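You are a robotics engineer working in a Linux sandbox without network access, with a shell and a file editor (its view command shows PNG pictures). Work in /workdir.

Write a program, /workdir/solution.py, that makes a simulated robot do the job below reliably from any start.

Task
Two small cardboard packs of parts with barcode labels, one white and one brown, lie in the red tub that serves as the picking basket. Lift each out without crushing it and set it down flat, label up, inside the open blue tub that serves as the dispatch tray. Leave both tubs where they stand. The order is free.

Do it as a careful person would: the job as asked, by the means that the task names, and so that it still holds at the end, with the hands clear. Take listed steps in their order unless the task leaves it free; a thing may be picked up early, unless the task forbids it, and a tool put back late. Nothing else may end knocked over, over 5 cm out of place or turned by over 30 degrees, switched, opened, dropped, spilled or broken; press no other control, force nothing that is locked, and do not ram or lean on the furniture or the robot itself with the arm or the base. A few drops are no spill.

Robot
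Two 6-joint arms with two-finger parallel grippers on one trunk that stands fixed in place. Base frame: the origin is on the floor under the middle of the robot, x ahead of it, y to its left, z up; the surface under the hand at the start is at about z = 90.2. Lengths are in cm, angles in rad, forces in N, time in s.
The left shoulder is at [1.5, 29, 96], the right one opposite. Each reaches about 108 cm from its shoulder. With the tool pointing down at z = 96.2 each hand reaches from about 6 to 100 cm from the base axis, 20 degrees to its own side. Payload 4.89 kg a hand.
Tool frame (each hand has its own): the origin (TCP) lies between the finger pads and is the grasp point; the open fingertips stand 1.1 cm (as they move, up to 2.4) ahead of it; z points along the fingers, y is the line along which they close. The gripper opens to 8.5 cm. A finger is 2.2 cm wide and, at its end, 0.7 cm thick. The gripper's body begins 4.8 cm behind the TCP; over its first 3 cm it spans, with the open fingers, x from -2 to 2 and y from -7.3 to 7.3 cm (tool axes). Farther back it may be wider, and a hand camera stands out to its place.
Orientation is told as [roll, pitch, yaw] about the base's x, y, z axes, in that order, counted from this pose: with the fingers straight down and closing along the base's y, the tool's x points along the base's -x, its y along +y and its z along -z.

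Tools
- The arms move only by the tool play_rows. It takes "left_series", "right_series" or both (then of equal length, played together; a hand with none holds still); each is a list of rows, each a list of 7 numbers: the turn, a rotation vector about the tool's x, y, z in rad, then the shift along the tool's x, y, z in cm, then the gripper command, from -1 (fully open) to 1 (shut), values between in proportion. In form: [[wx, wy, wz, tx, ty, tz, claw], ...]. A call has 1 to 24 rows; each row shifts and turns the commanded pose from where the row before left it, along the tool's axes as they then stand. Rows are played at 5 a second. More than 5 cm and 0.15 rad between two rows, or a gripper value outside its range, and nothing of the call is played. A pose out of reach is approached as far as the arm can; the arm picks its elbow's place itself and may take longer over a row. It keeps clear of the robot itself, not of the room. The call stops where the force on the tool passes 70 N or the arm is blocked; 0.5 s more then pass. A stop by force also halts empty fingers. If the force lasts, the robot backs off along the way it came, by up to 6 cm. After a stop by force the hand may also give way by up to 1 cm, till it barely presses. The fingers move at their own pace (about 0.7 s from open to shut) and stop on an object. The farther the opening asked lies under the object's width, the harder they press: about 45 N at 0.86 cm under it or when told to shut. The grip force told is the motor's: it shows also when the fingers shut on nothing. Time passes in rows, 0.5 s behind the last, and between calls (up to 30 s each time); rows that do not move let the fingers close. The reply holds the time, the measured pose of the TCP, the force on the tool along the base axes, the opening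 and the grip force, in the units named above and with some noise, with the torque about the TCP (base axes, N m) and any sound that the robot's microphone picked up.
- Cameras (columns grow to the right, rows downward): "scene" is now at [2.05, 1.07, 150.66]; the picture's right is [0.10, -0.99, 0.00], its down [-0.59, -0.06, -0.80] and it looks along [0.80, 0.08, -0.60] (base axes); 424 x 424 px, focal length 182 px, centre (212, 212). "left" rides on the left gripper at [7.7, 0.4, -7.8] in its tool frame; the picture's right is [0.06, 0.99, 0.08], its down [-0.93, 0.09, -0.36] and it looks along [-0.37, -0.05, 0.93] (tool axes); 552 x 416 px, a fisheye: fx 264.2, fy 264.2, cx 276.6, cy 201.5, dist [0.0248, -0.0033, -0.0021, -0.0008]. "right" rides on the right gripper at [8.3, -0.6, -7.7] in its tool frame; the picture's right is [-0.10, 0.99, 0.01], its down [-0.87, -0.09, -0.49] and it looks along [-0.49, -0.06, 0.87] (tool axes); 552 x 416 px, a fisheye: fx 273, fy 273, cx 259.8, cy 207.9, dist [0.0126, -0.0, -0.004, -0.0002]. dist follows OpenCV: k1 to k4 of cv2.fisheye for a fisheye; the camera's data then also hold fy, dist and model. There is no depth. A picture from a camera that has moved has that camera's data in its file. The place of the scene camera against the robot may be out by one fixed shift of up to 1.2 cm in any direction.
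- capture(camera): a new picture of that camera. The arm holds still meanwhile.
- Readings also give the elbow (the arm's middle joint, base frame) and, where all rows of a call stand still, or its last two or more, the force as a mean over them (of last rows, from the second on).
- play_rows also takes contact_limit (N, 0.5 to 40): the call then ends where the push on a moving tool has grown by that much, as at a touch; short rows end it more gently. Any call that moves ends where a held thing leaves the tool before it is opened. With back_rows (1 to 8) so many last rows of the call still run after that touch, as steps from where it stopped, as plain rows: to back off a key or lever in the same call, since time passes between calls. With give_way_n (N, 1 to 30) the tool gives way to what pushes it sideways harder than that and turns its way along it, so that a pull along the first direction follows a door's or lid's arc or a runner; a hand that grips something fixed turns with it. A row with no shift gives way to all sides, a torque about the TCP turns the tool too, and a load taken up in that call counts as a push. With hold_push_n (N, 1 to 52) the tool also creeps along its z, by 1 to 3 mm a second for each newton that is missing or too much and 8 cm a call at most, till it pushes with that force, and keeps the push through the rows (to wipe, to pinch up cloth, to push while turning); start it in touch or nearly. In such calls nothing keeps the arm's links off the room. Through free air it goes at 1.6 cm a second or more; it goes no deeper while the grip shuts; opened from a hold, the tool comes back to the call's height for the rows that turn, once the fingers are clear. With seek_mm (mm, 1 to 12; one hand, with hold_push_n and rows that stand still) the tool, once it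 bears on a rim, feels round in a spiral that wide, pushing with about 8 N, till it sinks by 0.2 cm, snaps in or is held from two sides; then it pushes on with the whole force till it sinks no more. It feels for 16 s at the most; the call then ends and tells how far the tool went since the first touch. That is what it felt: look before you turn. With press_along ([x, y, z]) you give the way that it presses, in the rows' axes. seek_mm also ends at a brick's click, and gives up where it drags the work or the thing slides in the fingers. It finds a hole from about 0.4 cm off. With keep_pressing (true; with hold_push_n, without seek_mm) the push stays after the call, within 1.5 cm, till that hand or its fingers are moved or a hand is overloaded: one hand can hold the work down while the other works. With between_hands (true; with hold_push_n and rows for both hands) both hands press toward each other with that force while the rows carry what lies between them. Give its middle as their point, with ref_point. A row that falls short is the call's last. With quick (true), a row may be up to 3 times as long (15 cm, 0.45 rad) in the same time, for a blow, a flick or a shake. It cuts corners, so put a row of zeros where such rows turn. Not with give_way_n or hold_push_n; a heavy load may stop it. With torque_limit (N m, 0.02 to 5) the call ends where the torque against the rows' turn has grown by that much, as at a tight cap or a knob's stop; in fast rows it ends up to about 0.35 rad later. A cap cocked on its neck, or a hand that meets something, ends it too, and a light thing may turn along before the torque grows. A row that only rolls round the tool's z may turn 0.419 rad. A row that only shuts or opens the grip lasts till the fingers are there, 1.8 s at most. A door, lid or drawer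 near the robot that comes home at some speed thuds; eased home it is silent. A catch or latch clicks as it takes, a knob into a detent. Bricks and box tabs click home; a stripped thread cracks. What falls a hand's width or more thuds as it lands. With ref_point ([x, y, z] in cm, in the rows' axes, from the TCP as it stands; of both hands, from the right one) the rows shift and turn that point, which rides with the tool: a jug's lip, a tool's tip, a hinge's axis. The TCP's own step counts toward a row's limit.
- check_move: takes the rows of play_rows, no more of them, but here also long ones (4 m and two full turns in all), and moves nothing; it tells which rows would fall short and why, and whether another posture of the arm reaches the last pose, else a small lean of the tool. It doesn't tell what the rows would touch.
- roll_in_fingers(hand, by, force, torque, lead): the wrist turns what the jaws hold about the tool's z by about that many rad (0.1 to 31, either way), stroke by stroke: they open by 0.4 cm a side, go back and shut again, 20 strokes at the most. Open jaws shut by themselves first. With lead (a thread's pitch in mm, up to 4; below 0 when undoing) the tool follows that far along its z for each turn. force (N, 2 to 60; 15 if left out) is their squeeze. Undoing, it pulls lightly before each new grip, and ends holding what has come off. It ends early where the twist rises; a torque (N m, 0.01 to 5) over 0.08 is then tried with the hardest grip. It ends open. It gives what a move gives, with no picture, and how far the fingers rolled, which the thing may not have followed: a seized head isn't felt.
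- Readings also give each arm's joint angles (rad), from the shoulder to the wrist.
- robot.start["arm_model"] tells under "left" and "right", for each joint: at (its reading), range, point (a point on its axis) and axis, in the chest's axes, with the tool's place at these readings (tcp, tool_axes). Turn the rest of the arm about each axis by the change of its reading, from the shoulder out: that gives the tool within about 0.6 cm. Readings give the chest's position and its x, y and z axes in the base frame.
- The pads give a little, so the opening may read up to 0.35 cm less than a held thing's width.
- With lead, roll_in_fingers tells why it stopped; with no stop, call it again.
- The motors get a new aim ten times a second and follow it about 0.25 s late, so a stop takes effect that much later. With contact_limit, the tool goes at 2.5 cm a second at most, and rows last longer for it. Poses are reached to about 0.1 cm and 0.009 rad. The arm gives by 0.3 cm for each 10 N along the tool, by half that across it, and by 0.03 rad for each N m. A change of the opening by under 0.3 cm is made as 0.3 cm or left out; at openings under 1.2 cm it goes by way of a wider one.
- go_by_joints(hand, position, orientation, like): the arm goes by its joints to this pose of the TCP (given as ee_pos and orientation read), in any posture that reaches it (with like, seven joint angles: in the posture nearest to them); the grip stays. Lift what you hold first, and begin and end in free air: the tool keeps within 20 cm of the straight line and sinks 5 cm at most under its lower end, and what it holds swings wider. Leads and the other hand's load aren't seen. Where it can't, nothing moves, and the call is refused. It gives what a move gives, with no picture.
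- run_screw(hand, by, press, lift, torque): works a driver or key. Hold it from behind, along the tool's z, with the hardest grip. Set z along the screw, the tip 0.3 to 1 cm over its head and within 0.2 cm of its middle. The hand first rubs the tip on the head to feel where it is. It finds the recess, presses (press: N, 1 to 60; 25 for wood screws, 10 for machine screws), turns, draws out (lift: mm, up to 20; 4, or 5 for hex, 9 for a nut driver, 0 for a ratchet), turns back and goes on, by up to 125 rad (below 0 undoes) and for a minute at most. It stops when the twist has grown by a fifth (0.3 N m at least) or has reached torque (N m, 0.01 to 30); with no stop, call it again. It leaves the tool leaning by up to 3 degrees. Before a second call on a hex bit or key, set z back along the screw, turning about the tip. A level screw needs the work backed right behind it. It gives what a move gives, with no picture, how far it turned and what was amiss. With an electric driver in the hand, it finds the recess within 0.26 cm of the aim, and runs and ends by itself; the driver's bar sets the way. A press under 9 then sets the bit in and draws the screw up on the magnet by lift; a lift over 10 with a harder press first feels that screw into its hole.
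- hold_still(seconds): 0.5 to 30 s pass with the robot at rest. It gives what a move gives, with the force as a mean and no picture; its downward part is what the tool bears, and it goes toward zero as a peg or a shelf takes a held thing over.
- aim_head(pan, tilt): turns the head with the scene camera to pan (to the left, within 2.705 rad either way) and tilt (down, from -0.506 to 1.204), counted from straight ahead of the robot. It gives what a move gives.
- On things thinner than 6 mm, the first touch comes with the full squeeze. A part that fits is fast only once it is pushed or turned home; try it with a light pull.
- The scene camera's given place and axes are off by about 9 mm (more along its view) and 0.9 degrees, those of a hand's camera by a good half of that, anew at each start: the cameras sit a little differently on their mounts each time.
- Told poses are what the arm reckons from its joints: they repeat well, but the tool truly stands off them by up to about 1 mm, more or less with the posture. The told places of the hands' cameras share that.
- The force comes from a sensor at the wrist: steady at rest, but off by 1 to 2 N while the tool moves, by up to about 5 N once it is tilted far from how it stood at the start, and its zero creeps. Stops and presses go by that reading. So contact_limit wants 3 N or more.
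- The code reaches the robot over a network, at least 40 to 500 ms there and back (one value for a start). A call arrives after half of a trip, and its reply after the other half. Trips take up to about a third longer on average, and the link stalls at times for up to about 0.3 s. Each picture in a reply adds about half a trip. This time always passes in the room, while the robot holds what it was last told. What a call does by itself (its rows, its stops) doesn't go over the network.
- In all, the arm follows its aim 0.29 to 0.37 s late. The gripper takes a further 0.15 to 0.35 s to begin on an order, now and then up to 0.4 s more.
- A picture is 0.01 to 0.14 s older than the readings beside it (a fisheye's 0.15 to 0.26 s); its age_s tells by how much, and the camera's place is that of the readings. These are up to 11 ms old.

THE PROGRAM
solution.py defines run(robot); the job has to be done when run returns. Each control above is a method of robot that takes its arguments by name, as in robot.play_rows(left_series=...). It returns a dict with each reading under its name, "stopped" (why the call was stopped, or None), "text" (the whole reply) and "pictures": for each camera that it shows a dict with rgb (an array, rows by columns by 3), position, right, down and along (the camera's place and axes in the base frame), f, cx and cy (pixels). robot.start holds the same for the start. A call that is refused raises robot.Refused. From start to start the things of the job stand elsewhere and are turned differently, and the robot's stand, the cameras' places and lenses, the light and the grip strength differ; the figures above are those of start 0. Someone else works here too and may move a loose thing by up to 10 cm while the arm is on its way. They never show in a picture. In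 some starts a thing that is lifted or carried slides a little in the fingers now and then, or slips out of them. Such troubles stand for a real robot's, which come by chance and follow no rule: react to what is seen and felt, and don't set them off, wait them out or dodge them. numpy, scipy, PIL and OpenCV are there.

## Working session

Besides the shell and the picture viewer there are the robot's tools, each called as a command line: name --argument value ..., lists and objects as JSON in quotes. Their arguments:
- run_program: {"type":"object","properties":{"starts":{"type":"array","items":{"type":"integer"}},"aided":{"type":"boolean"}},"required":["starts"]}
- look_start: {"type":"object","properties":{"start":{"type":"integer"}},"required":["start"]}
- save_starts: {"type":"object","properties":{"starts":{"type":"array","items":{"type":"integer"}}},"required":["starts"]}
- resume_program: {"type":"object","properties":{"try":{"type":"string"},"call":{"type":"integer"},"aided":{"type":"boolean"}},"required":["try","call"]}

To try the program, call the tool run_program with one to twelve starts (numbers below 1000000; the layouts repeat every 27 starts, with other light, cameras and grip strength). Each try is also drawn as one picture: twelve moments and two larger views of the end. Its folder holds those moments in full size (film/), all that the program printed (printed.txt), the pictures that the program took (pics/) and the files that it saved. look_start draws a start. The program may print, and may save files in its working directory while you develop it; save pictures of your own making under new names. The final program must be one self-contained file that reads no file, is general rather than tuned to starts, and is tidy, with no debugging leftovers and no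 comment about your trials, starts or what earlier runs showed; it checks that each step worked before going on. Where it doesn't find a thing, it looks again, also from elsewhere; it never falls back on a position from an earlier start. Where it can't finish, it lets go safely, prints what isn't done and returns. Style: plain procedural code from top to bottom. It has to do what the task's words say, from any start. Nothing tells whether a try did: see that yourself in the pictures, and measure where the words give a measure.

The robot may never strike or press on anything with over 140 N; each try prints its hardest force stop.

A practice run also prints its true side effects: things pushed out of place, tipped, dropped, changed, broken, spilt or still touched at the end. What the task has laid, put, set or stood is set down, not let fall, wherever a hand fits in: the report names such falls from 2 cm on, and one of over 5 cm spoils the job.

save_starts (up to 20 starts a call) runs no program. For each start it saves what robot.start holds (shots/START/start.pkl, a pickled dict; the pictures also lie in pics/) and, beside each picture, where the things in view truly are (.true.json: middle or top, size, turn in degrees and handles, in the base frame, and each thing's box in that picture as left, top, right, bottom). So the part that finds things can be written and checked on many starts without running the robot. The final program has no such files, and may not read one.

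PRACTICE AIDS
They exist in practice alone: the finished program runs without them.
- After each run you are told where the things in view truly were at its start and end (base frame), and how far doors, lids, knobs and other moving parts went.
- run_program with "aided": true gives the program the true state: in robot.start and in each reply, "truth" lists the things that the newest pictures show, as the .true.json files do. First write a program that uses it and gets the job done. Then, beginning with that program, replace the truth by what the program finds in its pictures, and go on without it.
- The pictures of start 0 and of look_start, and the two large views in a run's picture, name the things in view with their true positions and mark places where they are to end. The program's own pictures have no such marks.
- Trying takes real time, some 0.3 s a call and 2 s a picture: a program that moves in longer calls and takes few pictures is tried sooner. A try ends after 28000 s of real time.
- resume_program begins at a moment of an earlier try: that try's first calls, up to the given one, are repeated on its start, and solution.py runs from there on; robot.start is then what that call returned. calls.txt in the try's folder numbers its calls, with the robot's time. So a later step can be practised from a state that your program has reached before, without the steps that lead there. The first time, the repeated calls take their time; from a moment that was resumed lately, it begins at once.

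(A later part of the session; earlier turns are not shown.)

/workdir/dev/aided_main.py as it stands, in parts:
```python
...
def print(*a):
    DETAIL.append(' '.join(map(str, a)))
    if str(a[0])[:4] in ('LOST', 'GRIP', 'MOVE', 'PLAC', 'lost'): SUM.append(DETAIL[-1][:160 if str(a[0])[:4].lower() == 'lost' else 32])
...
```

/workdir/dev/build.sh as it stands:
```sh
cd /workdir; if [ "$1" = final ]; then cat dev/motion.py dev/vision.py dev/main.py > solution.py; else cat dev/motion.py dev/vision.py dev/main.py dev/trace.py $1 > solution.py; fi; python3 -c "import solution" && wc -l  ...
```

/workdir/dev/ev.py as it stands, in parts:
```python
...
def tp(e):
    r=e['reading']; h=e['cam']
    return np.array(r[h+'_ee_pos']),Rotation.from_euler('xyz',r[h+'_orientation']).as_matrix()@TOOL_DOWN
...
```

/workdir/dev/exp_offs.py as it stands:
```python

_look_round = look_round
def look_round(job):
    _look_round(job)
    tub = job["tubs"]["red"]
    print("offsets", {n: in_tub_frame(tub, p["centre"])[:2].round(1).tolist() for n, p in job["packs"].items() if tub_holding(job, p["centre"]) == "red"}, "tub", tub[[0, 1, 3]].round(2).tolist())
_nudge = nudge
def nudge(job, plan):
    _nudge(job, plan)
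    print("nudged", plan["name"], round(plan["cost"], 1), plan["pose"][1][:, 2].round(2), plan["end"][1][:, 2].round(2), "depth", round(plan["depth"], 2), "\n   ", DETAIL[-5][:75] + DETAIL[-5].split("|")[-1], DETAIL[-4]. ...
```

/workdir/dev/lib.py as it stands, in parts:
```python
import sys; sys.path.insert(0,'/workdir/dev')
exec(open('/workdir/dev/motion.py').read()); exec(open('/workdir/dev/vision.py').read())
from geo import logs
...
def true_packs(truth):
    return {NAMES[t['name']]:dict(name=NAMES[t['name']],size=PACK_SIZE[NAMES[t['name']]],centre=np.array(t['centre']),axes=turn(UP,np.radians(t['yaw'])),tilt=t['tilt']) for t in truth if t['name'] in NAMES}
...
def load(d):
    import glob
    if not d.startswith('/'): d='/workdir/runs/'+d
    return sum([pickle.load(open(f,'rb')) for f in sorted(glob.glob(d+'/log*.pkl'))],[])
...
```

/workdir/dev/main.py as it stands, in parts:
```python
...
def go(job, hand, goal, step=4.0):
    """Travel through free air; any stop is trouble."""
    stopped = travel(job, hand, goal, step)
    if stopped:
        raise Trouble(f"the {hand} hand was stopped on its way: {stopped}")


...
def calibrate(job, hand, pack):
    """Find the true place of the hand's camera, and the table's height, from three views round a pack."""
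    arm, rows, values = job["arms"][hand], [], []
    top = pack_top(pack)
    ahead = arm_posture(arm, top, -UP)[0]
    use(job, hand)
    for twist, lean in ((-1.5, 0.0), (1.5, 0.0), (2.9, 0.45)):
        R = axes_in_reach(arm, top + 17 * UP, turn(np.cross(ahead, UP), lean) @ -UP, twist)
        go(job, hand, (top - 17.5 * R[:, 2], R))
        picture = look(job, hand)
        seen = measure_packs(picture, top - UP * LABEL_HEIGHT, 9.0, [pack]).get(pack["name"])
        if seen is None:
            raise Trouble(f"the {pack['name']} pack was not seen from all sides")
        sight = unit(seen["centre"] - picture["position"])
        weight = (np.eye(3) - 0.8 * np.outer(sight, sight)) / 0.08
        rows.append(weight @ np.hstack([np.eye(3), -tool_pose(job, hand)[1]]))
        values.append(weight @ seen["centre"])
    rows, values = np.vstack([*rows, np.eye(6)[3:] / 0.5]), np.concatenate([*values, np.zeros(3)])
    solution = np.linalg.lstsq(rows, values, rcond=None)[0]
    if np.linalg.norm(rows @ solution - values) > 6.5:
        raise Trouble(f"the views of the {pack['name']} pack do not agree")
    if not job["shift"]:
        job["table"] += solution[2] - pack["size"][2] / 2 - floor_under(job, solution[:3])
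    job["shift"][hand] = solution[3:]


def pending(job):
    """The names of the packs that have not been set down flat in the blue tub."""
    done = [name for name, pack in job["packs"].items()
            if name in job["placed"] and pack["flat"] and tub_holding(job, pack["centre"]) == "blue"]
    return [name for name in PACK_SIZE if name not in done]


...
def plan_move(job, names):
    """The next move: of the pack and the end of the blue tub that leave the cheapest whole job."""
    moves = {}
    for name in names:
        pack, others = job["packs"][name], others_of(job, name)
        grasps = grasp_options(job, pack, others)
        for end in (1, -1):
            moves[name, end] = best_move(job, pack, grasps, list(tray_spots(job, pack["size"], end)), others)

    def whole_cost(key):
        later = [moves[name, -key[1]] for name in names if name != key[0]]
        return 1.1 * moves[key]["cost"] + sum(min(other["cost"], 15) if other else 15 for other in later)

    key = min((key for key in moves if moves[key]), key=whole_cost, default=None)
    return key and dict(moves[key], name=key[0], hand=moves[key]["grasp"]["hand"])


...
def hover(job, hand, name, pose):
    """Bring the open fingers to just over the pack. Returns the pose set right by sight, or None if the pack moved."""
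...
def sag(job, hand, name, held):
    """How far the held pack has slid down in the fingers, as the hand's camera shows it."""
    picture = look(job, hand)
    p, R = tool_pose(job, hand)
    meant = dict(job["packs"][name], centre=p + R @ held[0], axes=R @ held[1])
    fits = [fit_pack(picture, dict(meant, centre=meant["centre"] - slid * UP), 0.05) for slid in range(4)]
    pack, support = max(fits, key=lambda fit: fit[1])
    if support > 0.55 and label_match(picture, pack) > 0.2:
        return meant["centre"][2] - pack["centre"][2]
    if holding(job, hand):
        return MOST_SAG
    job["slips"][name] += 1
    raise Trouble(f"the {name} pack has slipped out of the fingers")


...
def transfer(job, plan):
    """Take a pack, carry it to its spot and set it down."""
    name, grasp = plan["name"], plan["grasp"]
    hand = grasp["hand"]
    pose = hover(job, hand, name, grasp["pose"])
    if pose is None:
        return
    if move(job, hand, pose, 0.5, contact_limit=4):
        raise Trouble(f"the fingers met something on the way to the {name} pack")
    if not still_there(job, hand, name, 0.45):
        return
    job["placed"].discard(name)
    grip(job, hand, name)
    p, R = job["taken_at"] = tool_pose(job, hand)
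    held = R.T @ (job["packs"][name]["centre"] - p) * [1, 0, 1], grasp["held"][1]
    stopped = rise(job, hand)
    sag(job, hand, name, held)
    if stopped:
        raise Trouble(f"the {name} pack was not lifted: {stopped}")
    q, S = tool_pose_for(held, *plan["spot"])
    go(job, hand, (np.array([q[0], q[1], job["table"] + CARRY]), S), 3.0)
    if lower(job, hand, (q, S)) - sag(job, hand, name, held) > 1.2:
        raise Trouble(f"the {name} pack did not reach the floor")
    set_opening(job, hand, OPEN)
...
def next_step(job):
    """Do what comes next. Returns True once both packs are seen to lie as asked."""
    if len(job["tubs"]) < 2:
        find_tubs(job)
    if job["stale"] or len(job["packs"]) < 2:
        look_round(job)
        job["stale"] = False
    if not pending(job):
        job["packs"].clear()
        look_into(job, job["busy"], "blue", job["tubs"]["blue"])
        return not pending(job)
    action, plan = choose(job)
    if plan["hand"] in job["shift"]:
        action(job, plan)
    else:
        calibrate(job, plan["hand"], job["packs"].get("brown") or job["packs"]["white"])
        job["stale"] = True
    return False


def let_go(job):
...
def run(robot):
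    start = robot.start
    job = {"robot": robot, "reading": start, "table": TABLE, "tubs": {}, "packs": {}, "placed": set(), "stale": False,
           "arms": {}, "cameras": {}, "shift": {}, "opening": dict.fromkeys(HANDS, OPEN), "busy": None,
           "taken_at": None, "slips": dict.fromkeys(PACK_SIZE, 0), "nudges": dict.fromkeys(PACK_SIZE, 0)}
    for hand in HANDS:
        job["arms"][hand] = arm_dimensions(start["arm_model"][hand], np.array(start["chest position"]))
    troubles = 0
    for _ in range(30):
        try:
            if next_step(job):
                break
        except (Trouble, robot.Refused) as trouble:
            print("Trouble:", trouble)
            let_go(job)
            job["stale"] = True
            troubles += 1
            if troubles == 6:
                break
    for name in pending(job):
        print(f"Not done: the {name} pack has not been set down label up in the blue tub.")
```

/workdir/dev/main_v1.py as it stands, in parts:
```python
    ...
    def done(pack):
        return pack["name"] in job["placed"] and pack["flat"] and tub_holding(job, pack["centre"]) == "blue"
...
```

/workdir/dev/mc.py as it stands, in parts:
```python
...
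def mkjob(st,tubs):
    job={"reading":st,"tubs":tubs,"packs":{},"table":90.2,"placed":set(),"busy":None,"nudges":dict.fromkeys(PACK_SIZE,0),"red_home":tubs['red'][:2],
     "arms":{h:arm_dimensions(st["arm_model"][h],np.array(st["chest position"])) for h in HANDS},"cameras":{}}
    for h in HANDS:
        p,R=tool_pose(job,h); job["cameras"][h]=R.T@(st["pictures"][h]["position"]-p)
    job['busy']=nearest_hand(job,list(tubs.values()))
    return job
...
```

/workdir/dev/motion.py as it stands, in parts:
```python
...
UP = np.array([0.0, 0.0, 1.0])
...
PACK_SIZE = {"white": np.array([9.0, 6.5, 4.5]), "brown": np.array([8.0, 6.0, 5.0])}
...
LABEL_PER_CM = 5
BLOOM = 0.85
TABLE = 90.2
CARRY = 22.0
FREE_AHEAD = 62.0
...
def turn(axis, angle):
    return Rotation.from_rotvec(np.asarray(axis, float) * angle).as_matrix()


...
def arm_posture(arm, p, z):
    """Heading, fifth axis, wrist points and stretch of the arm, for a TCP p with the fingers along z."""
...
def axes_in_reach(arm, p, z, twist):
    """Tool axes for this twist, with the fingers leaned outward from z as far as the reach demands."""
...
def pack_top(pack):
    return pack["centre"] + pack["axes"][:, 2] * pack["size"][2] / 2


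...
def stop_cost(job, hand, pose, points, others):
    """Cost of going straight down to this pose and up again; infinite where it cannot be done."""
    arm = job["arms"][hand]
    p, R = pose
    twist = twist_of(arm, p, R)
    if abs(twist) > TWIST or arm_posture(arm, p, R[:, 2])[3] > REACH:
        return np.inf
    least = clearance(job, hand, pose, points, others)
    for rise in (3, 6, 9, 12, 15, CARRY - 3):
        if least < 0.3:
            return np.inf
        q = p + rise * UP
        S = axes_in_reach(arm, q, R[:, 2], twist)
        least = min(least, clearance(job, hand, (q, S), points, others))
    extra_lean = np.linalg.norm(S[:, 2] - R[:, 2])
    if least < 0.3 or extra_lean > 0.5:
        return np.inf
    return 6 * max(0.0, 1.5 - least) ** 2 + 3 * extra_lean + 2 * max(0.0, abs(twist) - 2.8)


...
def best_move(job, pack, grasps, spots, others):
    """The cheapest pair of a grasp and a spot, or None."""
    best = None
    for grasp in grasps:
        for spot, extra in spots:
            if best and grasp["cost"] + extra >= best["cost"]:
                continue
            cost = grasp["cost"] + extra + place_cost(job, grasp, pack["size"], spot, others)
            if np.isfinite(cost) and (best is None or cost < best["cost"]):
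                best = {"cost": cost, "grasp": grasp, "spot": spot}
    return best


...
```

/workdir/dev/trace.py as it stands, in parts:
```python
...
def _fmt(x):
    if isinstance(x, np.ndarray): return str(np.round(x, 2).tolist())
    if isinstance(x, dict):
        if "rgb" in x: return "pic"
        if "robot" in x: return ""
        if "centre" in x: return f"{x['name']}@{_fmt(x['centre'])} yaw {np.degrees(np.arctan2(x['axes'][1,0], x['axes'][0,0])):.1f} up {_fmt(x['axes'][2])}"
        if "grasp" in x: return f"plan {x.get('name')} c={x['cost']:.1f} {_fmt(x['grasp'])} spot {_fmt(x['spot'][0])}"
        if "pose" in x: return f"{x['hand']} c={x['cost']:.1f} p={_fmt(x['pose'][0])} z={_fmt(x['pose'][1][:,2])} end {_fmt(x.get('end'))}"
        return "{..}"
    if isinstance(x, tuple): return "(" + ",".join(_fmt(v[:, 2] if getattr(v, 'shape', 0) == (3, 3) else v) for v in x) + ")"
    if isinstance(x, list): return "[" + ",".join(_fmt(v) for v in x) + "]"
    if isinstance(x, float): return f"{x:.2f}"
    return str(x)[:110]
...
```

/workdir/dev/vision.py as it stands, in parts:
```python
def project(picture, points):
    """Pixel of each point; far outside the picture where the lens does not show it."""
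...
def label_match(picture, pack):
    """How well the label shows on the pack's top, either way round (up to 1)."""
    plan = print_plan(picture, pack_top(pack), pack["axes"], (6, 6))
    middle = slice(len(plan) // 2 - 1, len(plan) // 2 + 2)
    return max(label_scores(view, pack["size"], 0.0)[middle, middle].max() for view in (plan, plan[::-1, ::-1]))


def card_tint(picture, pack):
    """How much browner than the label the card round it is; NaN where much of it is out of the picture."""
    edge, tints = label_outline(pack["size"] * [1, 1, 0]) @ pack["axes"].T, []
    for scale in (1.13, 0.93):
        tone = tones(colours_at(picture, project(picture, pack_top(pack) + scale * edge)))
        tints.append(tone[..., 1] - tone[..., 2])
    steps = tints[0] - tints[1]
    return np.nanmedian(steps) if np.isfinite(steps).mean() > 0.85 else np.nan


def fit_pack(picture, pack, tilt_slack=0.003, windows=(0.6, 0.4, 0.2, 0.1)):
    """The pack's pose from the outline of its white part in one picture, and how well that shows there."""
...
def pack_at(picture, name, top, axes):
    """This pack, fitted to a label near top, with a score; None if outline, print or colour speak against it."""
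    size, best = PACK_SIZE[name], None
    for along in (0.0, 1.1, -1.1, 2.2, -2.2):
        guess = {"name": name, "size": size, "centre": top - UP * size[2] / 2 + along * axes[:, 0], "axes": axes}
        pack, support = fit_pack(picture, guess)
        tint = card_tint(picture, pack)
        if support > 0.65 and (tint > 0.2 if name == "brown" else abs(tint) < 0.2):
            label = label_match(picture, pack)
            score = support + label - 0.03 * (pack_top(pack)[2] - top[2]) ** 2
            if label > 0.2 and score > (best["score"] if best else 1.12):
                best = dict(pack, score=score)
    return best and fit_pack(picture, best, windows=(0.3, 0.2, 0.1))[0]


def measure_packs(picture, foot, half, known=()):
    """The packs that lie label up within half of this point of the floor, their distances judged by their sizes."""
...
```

View /workdir/pics/m.png

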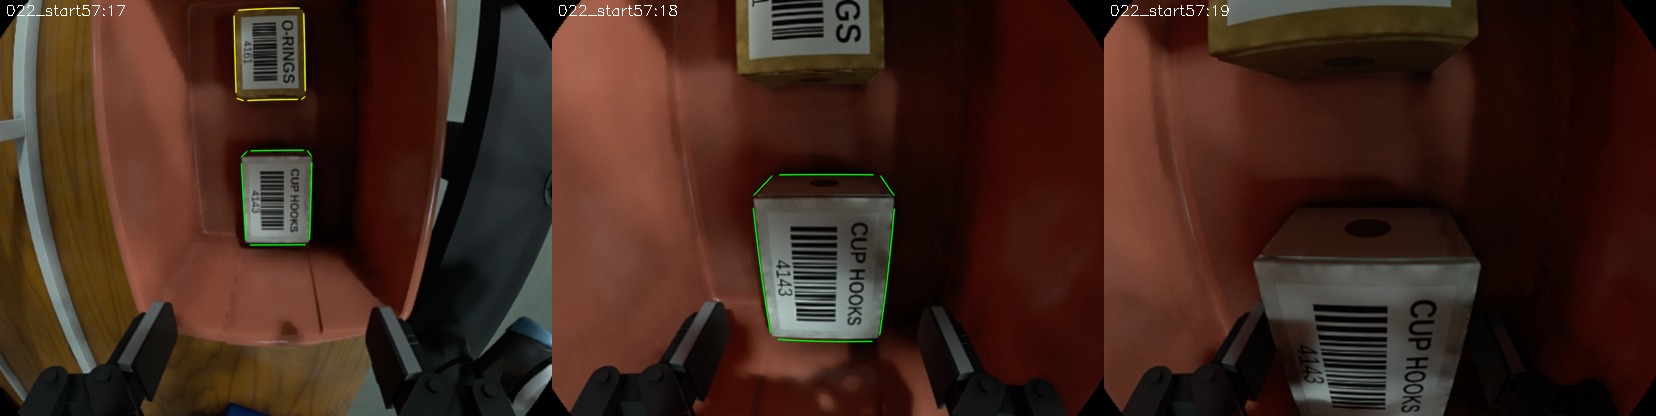

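```bash
cd /workdir/dev; grep -B10 "calibrate(" ../runs/022_start54/detail.txt | cut -c1-260;  grep -B10 "calibrate(" ../runs/022_start58/detail.txt | grep measure| cut -c100-260; python3 - <<'E'
import sys; sys.path.insert(0,'/workdir/dev')
from lib import *
from ev import tp
import glob
seen=set()
for f in sorted(glob.glob('/workdir/runs/0[12]*/log.pkl'))+sorted(glob.glob('/workdir/runs/007*/log.pkl')):
    k=f.split('/')[-2]; n=k.split('start')[1]
    if n in seen: continue
    seen.add(n); out=''
    for e in load(k)[1:3]:
        if e['cam']=='scene': continue
        p,R=tp(e); pic=e['pic']
        out+=f" {e['cam'][0]} {R.T@(pic['position']-p)} {R.T@pic['along']} f{pic['f']:.0f} cy{pic['cy']:.0f} far {project(pic,p+R@np.array([[-4.5,0,-1.5],[0,0,-1.5]]).T.T.T[:,0])[1]:.0f}"
    print(n,out)
E
```

```text
  22.4 plan_move( [white,brown]) -> plan white c=0.0 left c=0.0 p=[57.53, -16.81, 93.5] z=[0.0, 0.0, -1.0] end None spot [72.06, 19.96, 92.75] 
  28.2 travel( left ([53.23, -25.51, 112.58],[0.15, -0.16, -0.98]) 4.00) -> None | [53.21, -25.54, 112.56] F=[0.2, -0.3, 0.6] T=[0.04, 0.08, 0.01] w=8.52 g=0.1
  29.3 look( left) -> pic #5 brown[56.0, -28.0, 93.0]/81.0/0 white[57.8, -16.1, 92.7]/81.0/0 tub[57.0, -21.6, 97.2]/81.0/0
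  29.3 measure_packs(pic [55.9, -28.24, 90.5] 9.00 [brown@[55.9, -28.24, 93.0] yaw 82.0 up [0.0, 0.0, 1.0]]) -> {..} brown@[55.97, -27.68, 91.71] yaw 82.0 up [-0.0, 0.0, 1.0] s=1.63
  36.6 travel( left ([53.23, -25.51, 112.58],[0.15, -0.16, -0.98]) 4.00) -> None | [53.22, -25.53, 112.56] F=[0.1, -0.3, 0.0] T=[0.02, 0.03, -0.01] w=8.52 g=0.0
  37.7 look( left) -> pic #6 brown[56.0, -28.0, 93.0]/81.0/0 white[57.8, -16.1, 92.7]/81.0/0 tub[57.0, -21.6, 97.2]/81.0/0
  37.7 measure_packs(pic [55.9, -28.24, 90.5] 9.00 [brown@[55.9, -28.24, 93.0] yaw 82.0 up [0.0, 0.0, 1.0]]) -> {..} brown@[56.44, -28.42, 92.06] yaw 82.0 up [0.0, 0.0, 1.0] s=1.70
  41.9 travel( left ([50.58, -22.8, 111.26],[0.3, -0.31, -0.9]) 4.00) -> None | [50.62, -22.77, 111.28] F=[0.1, -0.7, 0.3] T=[0.07, 0.04, 0.0] w=8.52 g=0.0
  43.0 look( left) -> pic #7 brown[56.0, -28.0, 93.0]/81.0/0 white[57.8, -16.1, 92.7]/81.0/0 tub[57.0, -21.6, 97.2]/81.0/0
  43.0 measure_packs(pic [55.9, -28.24, 90.5] 9.00 [brown@[55.9, -28.24, 93.0] yaw 82.0 up [0.0, 0.0, 1.0]]) -> {..} brown@[56.8, -28.04, 92.01] yaw 82.3 up [0.0, 0.0, 1.0] s=1.68
  43.0 calibrate( left brown@[55.9, -28.24, 93.0] yaw 82.0 up [0.0, 0.0, 1.0]) -> None table 89.62 shift [-0.13, 0.45, -0.47]
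 0.0, 1.0]]) -> {..} brown@[61.24, -22.64, 93.58] yaw 104.0 up [-0.0, -0.0, 1.0] s=1.71
 0.0, 1.0]]) -> {..} brown@[60.79, -22.78, 93.64] yaw 104.0 up [-0.0, 0.0, 1.0] s=1.76
 0.0, 1.0]]) -> {..} brown@[61.0, -22.88, 93.64] yaw 104.0 up [-0.0, 0.0, 1.0] s=1.75
13  l [ 7.67 -0.   -7.81] [-0.41 -0.03  0.91] f276 cy205 far 392 r [ 7.79  0.39 -8.21] [-0.41  0.05  0.91] f264 cy203 far 373
0  l [ 7.67  0.28 -7.9 ] [-0.37 -0.05  0.93] f264 cy202 far 391 r [ 8.34 -0.61 -7.79] [-0.49 -0.06  0.87] f273 cy208 far 371
1  l [ 8.06 -0.13 -7.62] [-0.47  0.07  0.88] f278 cy213 far 388 r [ 8.08  0.56 -7.54] [-0.47 -0.01  0.88] f274 cy203 far 375
11  l [ 7.79  0.24 -8.04] [-0.42  0.05  0.91] f274 cy212 far 392 r [ 8.05 -0.45 -8.01] [-0.46  0.02  0.89] f288 cy209 far 387
12  l [ 8.28 -0.24 -7.64] [-0.44  0.05  0.9 ] f284 cy207 far 399 r [ 7.92 -0.49 -8.2 ] [-0.45  0.01  0.89] f296 cy205 far 382
29  l [ 7.91 -0.68 -7.8 ] [-0.47  0.04  0.88] f296 cy210 far 392 r [ 8.14  0.51 -7.9 ] [-0.47 -0.    0.88] f272 cy213 far 382
3  l [ 8.38  0.46 -8.04] [-0.37  0.03  0.93] f295 cy207 far 420 r [ 7.74  0.42 -7.98] [-0.48  0.01  0.88] f268 cy199 far 357
31  l [ 7.56  0.11 -7.72] [-0.37  0.06  0.93] f270 cy209 far 401 r [ 7.7  -0.05 -7.87] [-0.38 -0.05  0.92] f281 cy209 far 410
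5  l [ 7.98 -0.7  -7.61] [-0.43 -0.06  0.9 ] f281 cy218 far 408 r [ 7.6  -0.22 -7.84] [-0.38  0.02  0.92] f277 cy212 far 404
8  l [ 7.45  0.36 -7.58] [-0.45 -0.01  0.89] f271 cy210 far 384 r [ 8.16 -0.29 -8.27] [-0.46  0.05  0.89] f258 cy205 far 362
32  l [ 7.67 -0.11 -8.08] [-0.5  -0.04  0.87] f291 cy211 far 372 r [ 7.91  0.05 -7.79] [-0.46 -0.06  0.89] f282 cy206 far 383
4  l [ 7.68 -0.38 -7.49] [-0.44 -0.05  0.89] f280 cy209 far 393 r [ 7.9  -0.26 -7.91] [-0.45  0.04  0.89] f270 cy204 far 372
9  l [ 7.61  0.41 -7.82] [-0.38  0.02  0.92] f287 cy205 far 405 r [ 8.42  0.57 -7.66] [-0.48 -0.04  0.88] f288 cy196 far 377
33  l [ 7.99 -0.08 -8.14] [-0.49  0.07  0.87] f285 cy207 far 369 r [ 8.21 -0.62 -8.02] [-0.41  0.02  0.91] f278 cy197 far 386
34  l [ 8.08 -0.61 -7.55] [-0.49 -0.03  0.87] f268 cy205 far 369 r [ 7.69  0.6  -8.02] [-0.48  0.02  0.88] f273 cy211 far 367
35  l [ 8.1  -0.07 -7.71] [-0.49 -0.07  0.87] f272 cy209 far 371 r [ 8.22 -0.27 -7.85] [-0.37 -0.05  0.93] f279 cy208 far 409
36  l [ 8.31  0.17 -7.64] [-0.4   0.03  0.91] f257 cy209 far 396 r [ 8.23 -0.11 -8.02] [-0.4   0.03  0.92] f288 cy216 far 414
37  l [ 8.1   0.07 -7.52] [-0.46  0.03  0.89] f286 cy210 far 396 r [ 8.01 -0.09 -8.16] [-0.47 -0.01  0.88] f277 cy209 far 373
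38  l [ 7.38  0.14 -7.62] [-0.49 -0.02  0.87] f284 cy220 far 387 r [ 7.83 -0.19 -7.8 ] [-0.49  0.01  0.87] f278 cy207 far 371
54  l [ 7.98  0.31 -7.54] [-0.38  0.02  0.93] f274 cy206 far 409 r [ 7.83 -0.12 -7.91] [-0.49 -0.02  0.87] f271 cy208 far 364
55  l [ 8.09 -0.29 -7.76] [-0.39  0.07  0.92] f276 cy212 far 411 r [ 8.13  0.22 -8.04] [-0.48 -0.03  0.88] f278 cy208 far 373
56  l [ 7.86 -0.69 -7.89] [-0.46 -0.02  0.89] f276 cy209 far 382 r [ 7.9  -0.2  -7.66] [-0.41  0.07  0.91] f268 cy210 far 395
57  l [ 7.73 -0.35 -8.16] [-0.35 -0.03  0.94] f274 cy213 far 413 r [ 8.23 -0.26 -7.76] [-0.47 -0.04  0.88] f277 cy217 far 392
58  l [ 7.47  0.5  -7.78] [-0.5   0.02  0.87] f285 cy204 far 365 r [ 8.23  0.43 -7.94] [-0.39  0.06  0.92] f259 cy206 far 390
59  l [ 8.04 -0.24 -7.84] [-0.39 -0.04  0.92] f277 cy220 far 414 r [ 7.8   0.38 -7.7 ] [-0.36  0.03  0.93] f297 cy214 far 431
10  l [ 7.48 -0.26 -7.74] [-0.48  0.06  0.87] f273 cy209 far 371 r [ 7.73 -0.48 -7.88] [-0.49 -0.03  0.87] f272 cy198 far 357
27  l [ 7.94  0.36 -7.75] [-0.45 -0.02  0.89] f272 cy215 far 388 r [ 8.33 -0.09 -7.75] [-0.5  -0.06  0.86] f270 cy216 far 375
28  l [ 7.58  0.29 -7.66] [-0.44  0.06  0.9 ] f281 cy220 far 400 r [ 8.43  0.55 -7.72] [-0.47  0.    0.88] f286 cy214 far 394
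30  l [ 8.35 -0.29 -7.78] [-0.39  0.02  0.92] f275 cy214 far 411 r [ 8.36 -0.37 -7.82] [-0.35 -0.    0.94] f289 cy196 far 416
7  l [ 8.05 -0.07 -8.06] [-0.48 -0.05  0.88] f274 cy199 far 362 r [ 8.29  0.4  -7.77] [-0.35 -0.02  0.94] f297 cy210 far 435
```

```bash
cd /workdir/dev && python3 - <<'E'
v=open('vision.py').read()
v=v.replace("np.isfinite(steps).mean() > 0.85","np.isfinite(steps).mean() > 0.5")
open('vision.py','w').write(v)
m=open('motion.py').read()
m=m.replace('''    return 6 * max(0.0, 1.5 - least) ** 2 + 3 * extra_lean + 2 * max(0.0, abs(twist) - 2.8)''','''    failures = sum(np.linalg.norm(q[:2] - p[:2]) < 2 and np.linalg.norm(S - R) < 0.15 for q, S in job["failed"])
    return 6 * max(0.0, 1.5 - least) ** 2 + 3 * extra_lean + 2 * max(0.0, abs(twist) - 2.8) + failures''')
open('motion.py','w').write(m)
s=open('main.py').read()
s=s.replace('''    ahead = arm_posture(arm, top, -UP)[0]
''','''    ahead, down = arm_posture(arm, top, -UP)[0], axes_in_reach(arm, top + 17 * UP, -UP, 0.0)[:, 2]
''').replace('''        R = axes_in_reach(arm, top + 17 * UP, turn(np.cross(ahead, UP), lean) @ -UP, twist)
        go(job, hand, (top - 17.5 * R[:, 2], R))
''','''        z = turn(np.cross(ahead, UP), lean) @ down
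        p = top - max(17.5, -15.5 / z[2]) * z
        go(job, hand, (p, axes_in_reach(arm, p, z, twist)))
''').replace("np.eye(6)[3:] / 0.5","np.eye(6)[3:] / 0.7")
s=s.replace('''    if plan["hand"] in job["shift"]:
        action(job, plan)
    else:
        calibrate(job, plan["hand"], job["packs"].get("brown") or job["packs"]["white"])
''','''    if plan["hand"] in job["shift"]:
        job["failed"].append(plan["pose"])
        action(job, plan)
        job["failed"].pop()
    else:
        sharpest = "brown" if "brown" in pending(job) and "brown" in job["packs"] else plan["name"]
        calibrate(job, plan["hand"], job["packs"][sharpest])
''')
s=s.replace('''    return key and dict(moves[key], name=key[0], hand=moves[key]["grasp"]["hand"])''','''    return key and moves[key]''')
s=s.replace('''    name, grasp = plan["name"], plan["grasp"]
    hand = grasp["hand"]
    pose = hover(job, hand, name, grasp["pose"])''','''    name, hand = plan["name"], plan["hand"]
    pose = hover(job, hand, name, plan["pose"])''').replace('grasp["held"][1]\n','plan["held"][1]\n')
s=s.replace('"taken_at": None, ','"taken_at": None, "failed": [],\n           ')
open('main.py','w').write(s)
m=open('motion.py').read()
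m=m.replace('''best = {"cost": cost, "grasp": grasp, "spot": spot}''','''best = dict(grasp, cost=cost, name=pack["name"], spot=spot)''')
open('motion.py','w').write(m)
t=open('trace.py').read()
t=t.replace('''if "grasp" in x: return f"plan {x.get('name')} c={x['cost']:.1f} {_fmt(x['grasp'])} spot''','''if "spot" in x: return f"plan {x.get('name')} c={x['cost']:.1f} {x['hand']} {_fmt(x['pose'])} spot''')
open('trace.py','w').write(t)
c=open('mc.py').read().replace('"placed":set(),','"placed":set(),"failed":[],'); open('mc.py','w').write(c)
E
cat > crop.py <<'E'
from lib import *
from ev import tp
import glob,os
from multiprocessing import Pool
def one(f):
    L=load(f); k=f.split('/')[-1]; out=[]; rng=np.random.default_rng(0); done=set()
    for i,e in enumerate(L):
        if e['tag']!='still_there' or not e['truth']: continue
        p,R=tp(e)
        if p[2]-e['table']>5: continue
        n,t=min(true_packs(e['truth']).items(),key=lambda x:np.linalg.norm(x[1]['centre']-p))
        if n in done or np.linalg.norm(t['centre']-p)>1.5: continue
        done.add(n)
        far=project(e['pic'],pack_top(t)-R[:,0]*t['size'][0]/2)[1]; row=[]
        for cut in (-99,-3,5,15,25,35):
            pic=dict(e['pic'],rgb=e['pic']['rgb'][:int(far-cut)])
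            pk=measure_packs(pic,np.array([p[0],p[1],e['table']]),15,[dict(t,centre=t['centre']+rng.normal(0,.15,3))]).get(n)
            if not pk: row.append('   MISS          '); continue
            s=pack_top(pk)-pic['position']; c=pk['centre']-s*(pk['centre'][2]-e['table']-0.3-t['size'][2]/2)/s[2]; d=(c-t['centre'])@R
            row.append(f"{d[0]:5.2f},{d[1]:5.2f},{np.degrees(pk['axes'][:,0]@t['axes'][:,1]):2.0f} {pk['score']:.2f}")
        print(k[4:].ljust(8),n[0],int(far),' | '.join(row),flush=True)
if __name__=='__main__':
    with Pool(2) as P: P.map(one,[os.path.dirname(f) for a in sys.argv[1:] for f in sorted(glob.glob(f'/workdir/runs/{a}*/log.pkl'))],1)
E
OMP_NUM_THREADS=1 python3 crop.py 022 011
```

```text
start34  w 366 -0.28,-0.27,-0 1.74 | -0.33,-0.27,-0 1.77 | -0.37,-0.27, 0 1.77 | -0.37,-0.26, 0 1.76 | -0.37,-0.26, 0 1.65 | -0.38,-0.25, 0 1.55
start33  w 379 -0.23, 0.20, 1 1.70 | -0.30, 0.21, 1 1.72 | -0.32, 0.22, 1 1.66 | -0.32, 0.22, 1 1.65 | -0.35, 0.25, 2 1.55 | -0.35, 0.24, 1 1.43
start34  b 371 -0.20,-0.28,-0 1.67 | -0.20,-0.28,-0 1.67 | -0.18,-0.28,-0 1.66 | -0.18,-0.29,-1 1.67 | -0.18,-0.29,-1 1.45 | -0.18,-0.29,-1 1.38
start33  b 384 -0.13, 0.13, 1 1.63 | -0.13, 0.13, 1 1.63 | -0.10, 0.12, 1 1.64 | -0.10, 0.12, 1 1.66 |  0.56, 0.12, 0 1.50 | -0.10, 0.13, 1 1.42
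start35  w 367 -0.12,-0.08, 0 1.67 | -0.14,-0.07, 0 1.70 | -0.17,-0.08, 0 1.71 | -0.16,-0.08, 0 1.67 | -0.16,-0.09,-0 1.55 | -0.16,-0.10,-0 1.45
start36  w 399  0.07, 0.21,-1 1.65 |  0.06, 0.21,-1 1.66 |  0.02, 0.21,-1 1.68 |  0.02, 0.21,-1 1.69 |  0.01, 0.21,-1 1.58 |  0.02, 0.22,-1 1.44
start36  b 405  0.14, 0.22,-1 1.56 |  0.14, 0.22,-1 1.55 |  0.16, 0.23,-1 1.56 |  0.18, 0.23,-1 1.57 |  0.18, 0.23,-1 1.46 |  1.11, 0.22,-0 1.32
start35  b 375  0.09,-0.06,-0 1.61 |  0.09,-0.06,-0 1.61 |  0.09,-0.06,-0 1.61 |  0.10,-0.06,-0 1.60 |  0.11,-0.06,-0 1.59 |  0.10,-0.07,-0 1.35
start37  w 394  0.16, 0.09, 0 1.59 |  0.15, 0.09, 0 1.59 |  0.12, 0.08, 0 1.60 |  0.12, 0.08, 0 1.63 |  0.12, 0.08, 0 1.56 |  0.14, 0.08, 0 1.46
start38  w 384 -0.08, 0.01,-1 1.64 | -0.13, 0.01,-1 1.59 | -0.13, 0.01,-1 1.61 | -0.13, 0.01,-1 1.59 | -0.14, 0.01,-1 1.53 | -0.14, 0.01,-1 1.46
start37  b 397  0.28, 0.12, 0 1.58 |  0.28, 0.12, 0 1.58 |  0.30, 0.12, 0 1.58 |  0.31, 0.12, 0 1.62 |  0.32, 0.12, 0 1.52 |  0.32, 0.12, 0 1.34
start38  b 391  0.26, 0.02,-1 1.54 |  0.26, 0.02,-1 1.54 |  0.27, 0.03,-1 1.51 |  0.29, 0.03,-1 1.65 |  0.30, 0.03,-1 1.73 |  0.30, 0.03,-1 1.56
start55  w 409 -0.22, 0.10,-1 1.51 | -0.23, 0.10,-1 1.53 | -0.24, 0.10,-1 1.51 | -0.25, 0.10,-1 1.53 | -0.26, 0.10,-1 1.54 | -0.26, 0.10,-1 1.42
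start54  w 406 -0.09, 0.05, 1 1.66 | -0.09, 0.05, 1 1.66 | -0.09, 0.05, 1 1.66 | -0.12, 0.05, 1 1.68 | -0.12, 0.04, 1 1.69 | -0.11, 0.04, 1 1.61
start55  b 415 -0.13, 0.10,-1 1.66 | -0.13, 0.10,-1 1.66 | -0.14, 0.10,-1 1.64 | -0.14, 0.10,-1 1.66 | -0.14, 0.10,-1 1.44 | -0.14, 0.10,-1 1.33
start54  b 416  0.27, 0.26, 1 1.47 |  0.27, 0.26, 1 1.47 |  0.27, 0.26, 1 1.47 |  0.27, 0.26, 1 1.47 |  0.28, 0.26, 1 1.51 |  0.29, 0.26, 1 1.53
start56  w 379 -0.01, 0.07, 0 1.61 | -0.05, 0.07, 0 1.60 | -0.07, 0.07, 0 1.62 | -0.07, 0.07,-0 1.63 | -0.06, 0.07, 0 1.59 | -0.06, 0.07, 0 1.47
start57  w 422 -0.03, 0.19, 0 1.66 | -0.03, 0.19, 0 1.65 | -0.03, 0.19, 0 1.64 | -0.03, 0.19, 0 1.65 | -0.02, 0.19, 0 1.53 | -0.01, 0.19, 0 1.43
start56  b 387  0.18, 0.17, 0 1.63 |  0.18, 0.17, 0 1.63 |  0.19, 0.17, 0 1.63 |  0.22, 0.17,-0 1.64 |  0.22, 0.17,-0 1.60 |  0.86, 0.18, 0 1.44
start58  w 358 -0.09,-0.02, 1 1.73 | -0.13,-0.02, 1 1.74 | -0.14,-0.03, 1 1.74 | -0.13,-0.03, 1 1.73 | -0.14,-0.03, 0 1.59 | -0.14,-0.03, 1 1.50
start59  w 409 -0.10, 0.26, 1 1.52 | -0.12, 0.26, 1 1.44 | -0.14, 0.26, 1 1.46 |  0.21, 0.26, 1 1.45 |  0.17, 0.26, 1 1.42 |  0.18, 0.26, 1 1.33
start58  b 365  0.14, 0.07,-0 1.68 |  0.14, 0.07,-0 1.68 |  0.17, 0.07,-0 1.70 |  0.18, 0.07,-0 1.73 |  0.18, 0.07,-0 1.58 |  0.18, 0.07,-0 1.39
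start59  b 413 -0.08, 0.09, 1 1.64 | -0.08, 0.09, 1 1.64 | -0.08, 0.09, 1 1.65 | -0.06, 0.10, 1 1.69 | -0.07, 0.09, 1 1.63 | -0.06, 0.09, 1 1.43
start0   b 388 -0.14, 0.02,-0 1.57 | -0.14, 0.02,-0 1.56 | -0.14, 0.02, 0 1.55 | -0.14, 0.01,-0 1.44 | -0.14, 0.01,-0 1.33 |    MISS          
start1   w 382  0.40, 0.30,-1 1.58 |  0.40, 0.30,-1 1.58 |  0.36, 0.29,-1 1.60 |  0.36, 0.29,-1 1.62 |  0.36, 0.29,-1 1.55 |  0.37, 0.30,-1 1.52
start0   w 381 -0.27,-0.04,-0 1.55 | -0.32,-0.04,-0 1.55 | -0.32,-0.04,-0 1.54 | -0.32,-0.03,-0 1.53 | -0.33,-0.04,-0 1.45 | -0.33,-0.03,-0 1.37
start1   b 386  0.49, 0.26,-1 1.70 |  0.49, 0.26,-1 1.70 |  0.49, 0.26,-1 1.70 |  0.53, 0.26,-1 1.73 |  0.53, 0.26,-1 1.65 |  0.54, 0.27,-1 1.40
start11  w 391  0.17,-0.02,-0 1.52 |  0.15,-0.01,-0 1.52 |  0.11,-0.01,-0 1.55 |  0.11,-0.01, 0 1.54 |  0.10,-0.00, 0 1.42 |  0.10,-0.01, 0 1.34
start12  b 386 -0.00, 0.17, 0 1.63 | -0.00, 0.17, 0 1.62 |  0.02, 0.17, 0 1.64 |  0.02, 0.17, 0 1.57 |  0.02, 0.17, 0 1.44 |  0.60, 0.16, 0 1.28
start11  b 397  0.46, 0.04,-0 1.42 |  0.46, 0.04,-0 1.42 |  0.47, 0.04,-0 1.38 |  0.50, 0.04,-0 1.58 |  0.50, 0.04,-0 1.62 |  0.50, 0.05,-0 1.47
start12  w 373 -0.14, 0.08,-0 1.73 | -0.20, 0.09,-1 1.74 | -0.21, 0.09,-1 1.74 | -0.22, 0.08,-1 1.64 | -0.22, 0.09,-1 1.55 | -0.23, 0.08,-1 1.47
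start29  w 383  0.27, 0.04,-0 1.76 |  0.24, 0.04,-0 1.75 |  0.24, 0.04,-0 1.74 |  0.24, 0.04,-0 1.77 |  0.26, 0.05,-0 1.68 |  0.28, 0.06, 0 1.57
start3   b 402  0.11, 0.03,-0 1.70 |  0.11, 0.03,-0 1.70 |  0.09, 0.03,-0 1.67 |  0.12, 0.03,-0 1.69 |  0.12, 0.03,-0 1.65 |  0.43, 0.03, 0 1.49
start29  b 388  0.40, 0.08,-0 1.70 |  0.40, 0.08,-0 1.70 |  0.43, 0.08,-0 1.73 |  0.44, 0.08,-0 1.74 |  0.44, 0.08,-0 1.61 |  0.44, 0.08,-0 1.41
start31  w 405 -0.21, 0.03,-0 1.74 | -0.24, 0.02,-1 1.74 | -0.25, 0.02,-1 1.75 | -0.25, 0.02,-1 1.71 | -0.24, 0.02,-1 1.59 | -0.24, 0.02,-1 1.48
start5   w 398 -0.11,-0.09, 1 1.37 | -0.16,-0.09, 1 1.40 | -0.18,-0.09, 1 1.38 | -0.17,-0.09, 1 1.38 |  0.28,-0.10, 0 1.27 | -0.20,-0.09, 0 1.28
start31  b 410 -0.14, 0.00,-1 1.76 | -0.14, 0.00,-1 1.71 | -0.13, 0.00,-1 1.74 | -0.12, 0.00,-1 1.75 | -0.12, 0.00,-1 1.53 | -0.13,-0.00,-1 1.34
start5   b 403 -0.01,-0.14, 0 1.66 | -0.01,-0.14, 0 1.66 | -0.03,-0.14, 0 1.67 | -0.04,-0.14, 0 1.72 | -0.04,-0.14, 0 1.63 | -0.04,-0.15,-0 1.41
start8   w 370  0.11, 0.02, 0 1.63 |  0.09, 0.03, 0 1.65 |  0.07, 0.02, 0 1.65 |  0.08, 0.02,-0 1.63 |  0.08, 0.02,-0 1.52 |  0.07, 0.00,-1 1.43
start8   b 375  0.44, 0.06,-0 1.53 |  0.44, 0.06,-0 1.53 |  0.44, 0.06,-0 1.53 |  0.46, 0.06,-0 1.53 |  0.48, 0.06,-0 1.56 |  0.47, 0.05,-0 1.49
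```

```bash
cd /workdir/dev && cat > sagev.py <<'E'
from lib import *
from ev import tp
import glob,os
from multiprocessing import Pool
def one(f):
    L=load(f); k=f.split('/')[-1]; out=[]
    for i,e in enumerate(L[:40]):
        if e['cam']=='scene' or not e['truth'] or not true_packs(e['truth']): continue
        p,R=tp(e); z=[x['foot_top_z'][0] for e2 in L for x in e2['truth'] if x['name']=='storage tub'][0]
        if abs(p[2]-z-22)>1.5: continue
        n,t=min(true_packs(e['truth']).items(),key=lambda x:np.linalg.norm(x[1]['centre'][:2]-p[:2]))
        if np.linalg.norm(t['centre'][:2]-p[:2])>4 or abs(t['axes'][:,0]@R[:,1])>0.3: continue
        meant=dict(t,centre=p-UP*(3-t['size'][2]/2)); true=meant['centre'][2]-t['centre'][2]
        far=project(e['pic'],pack_top(meant)-R[:,0]*t['size'][0]/2)[1]
        for cut in (-99,20):
            pic=dict(e['pic'],rgb=e['pic']['rgb'][:int(far-cut)])
            pk,s=max([fit_pack(pic,dict(meant,centre=meant['centre']-sl*UP),0.05) for sl in range(4)],key=lambda x:x[1])
            out.append((k,i,n,cut,true,meant['centre'][2]-pk['centre'][2],s,label_match(pic,pk),t['tilt']))
    return out
if __name__=='__main__':
    with Pool(2) as P: R=sum(P.map(one,[os.path.dirname(f) for a in sys.argv[1:] for f in sorted(glob.glob(f'/workdir/runs/{a}*/log.pkl'))],1),[])
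    for n in PACK_SIZE:
      for cut in (-99,20):
        A=np.array([r[4:] for r in R if r[2]==n and r[3]==cut]); H=A[A[:,0]<5]; E=A[A[:,0]>=5]
        print(n,cut,'held',len(H),'err',np.percentile(H[:,1]-H[:,0],[0,5,50,95,100]),'sup',np.percentile(H[:,2],[0,5,50]),'lab',np.percentile(H[:,3],[0,5,50]),'| empty',len(E),'sup',np.percentile(E[:,2],[50,95,100]),'lab',np.percentile(E[:,3],[50,95,100]))
    for r in R:
        if r[4]<5 and (r[4]>0.7 or abs(r[5]-r[4])>0.9) and r[3]<0 or r[4]>5 and r[6]>0.5 and r[7]>0.15: print(r[:4],np.array(r[4:]))
E
OMP_NUM_THREADS=1 python3 sagev.py 022 011 012 014 007
```

```text
white -99 held 54 err [-0.38 -0.31  0.03  0.6   0.71] sup [0.74 0.81 0.93] lab [0.68 0.69 0.77] | empty 94 sup [0.43 0.52 0.58] lab [0.02 0.16 0.22]
white 20 held 54 err [-0.37 -0.29  0.06  0.61  0.76] sup [0.87 0.91 0.95] lab [0.57 0.61 0.75] | empty 94 sup [0.43 0.55 0.64] lab [0.03 0.14 0.24]
brown -99 held 52 err [-0.39 -0.28  0.1   0.63  0.7 ] sup [0.57 0.62 0.99] lab [0.   0.25 0.65] | empty 100 sup [0.51 0.65 0.74] lab [0.   0.14 0.19]
brown 20 held 52 err [-0.25 -0.2   0.09  0.63  0.82] sup [0.44 0.73 0.99] lab [0.   0.31 0.62] | empty 100 sup [0.51 0.7  0.74] lab [0.01 0.16 0.19]
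('022_start54', 16, 'brown', -99) [18.06 -0.13  0.6   0.19  0.  ]
('022_start54', 16, 'brown', 20) [18.06 -0.68  0.59  0.17  0.  ]
('022_start58', 22, 'white', -99) [18.95  3.62  0.58  0.15  0.  ]
('022_start58', 22, 'white', 20) [18.95  3.62  0.58  0.15  0.  ]
('022_start58', 23, 'brown', 20) [19.04  0.01  0.63  0.18  0.  ]
('022_start58', 28, 'brown', -99) [18.96  4.29  0.65  0.19  0.  ]
('022_start58', 28, 'brown', 20) [18.96  4.29  0.65  0.19  0.  ]
('011_start0', 19, 'brown', -99) [18.86  3.23  0.57  0.17  0.  ]
('011_start12', 19, 'brown', 20) [18.96 -0.13  0.65  0.17  0.  ]
('011_start31', 26, 'brown', 20) [18.87  0.1   0.68  0.16  0.  ]
('014_start11', 12, 'white', -99) [18.64  0.41  0.56  0.2   0.  ]
('014_start11', 12, 'white', 20) [18.64  0.33  0.64  0.24  0.  ]
('014_start9', 16, 'brown', -99) [18.76  3.67  0.74  0.17  0.  ]
('014_start9', 16, 'brown', 20) [18.76  3.68  0.74  0.17  0.  ]
('007_start10', 20, 'white', -99) [18.65  2.29  0.51  0.15  0.  ]
('007_start29', 10, 'brown', -99) [0.78 1.31 0.99 0.77 0.  ]
('007_start29', 20, 'white', -99) [2.91 3.38 0.94 0.82 1.  ]
('007_start30', 10, 'brown', -99) [1.62 1.53 0.98 0.77 0.  ]
('007_start32', 9, 'brown', -99) [0.95 1.59 1.   0.74 0.  ]
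('007_start32', 10, 'brown', -99) [1.61 2.2  0.98 0.68 0.  ]
('007_start32', 17, 'white', -99) [2.91 3.45 0.95 0.84 1.  ]
('007_start32', 18, 'white', -99) [2.93 3.39 0.93 0.77 1.  ]
```

```bash
cd /workdir/dev && sed -i 's/if r\[4\]<5 and (r\[4\]>0.7.*: print/if r[4]<5 and r[6]+r[7]<1.35 or r[4]>5 and r[6]+r[7]>0.95: print/' sagev.py && OMP_NUM_THREADS=1 python3 sagev.py 022 011 012 014 007 | tail -n +5
```

```text
('022_start54', 19, 'brown', -99) [-0.54  0.16  0.64  0.26 12.  ]
('022_start54', 19, 'brown', 20) [-0.54  0.28  0.74  0.35 12.  ]
('022_start58', 26, 'brown', -99) [ 0.35  0.06  0.63  0.4  10.  ]
('022_start58', 26, 'brown', 20) [ 0.35  0.18  0.77  0.45 10.  ]
('011_start0', 16, 'brown', -99) [ 0.13 -0.05  0.61  0.19 13.  ]
('011_start0', 16, 'brown', 20) [ 0.13  0.05  0.72  0.21 13.  ]
('011_start8', 21, 'brown', -99) [ 0.17 -0.22  0.57  0.23 16.  ]
('011_start8', 21, 'brown', 20) [ 0.17  0.04  0.44  0.27 16.  ]
('014_start4', 29, 'brown', -99) [ 0.06 -0.05  0.58  0.43 11.  ]
('014_start4', 29, 'brown', 20) [ 0.06  0.06  0.72  0.49 11.  ]
('007_start27', 17, 'brown', -99) [ 0.02 -0.28  0.82  0.   12.  ]
('007_start27', 17, 'brown', 20) [ 0.02 -0.1   0.75  0.   12.  ]
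```

```bash
cd /workdir/dev && python3 - <<'E'
s=open('main.py').read()
s=s.replace("if support > 0.55 and label_match(picture, pack) > 0.2:","if support + label_match(picture, pack) > LEAST_SCORE:")
open('main.py','w').write(s)
v=open('vision.py').read(); v=v.replace("else 1.12","else LEAST_SCORE"); open('vision.py','w').write(v)
m=open('motion.py').read(); m=m.replace("BLOOM = 0.85\n","BLOOM = 0.85\nLEAST_SCORE = 1.12\n"); open('motion.py','w').write(m)
E
cd ..; sh dev/build.sh dev/exp_offs.py
```

```text
1112 solution.py
```

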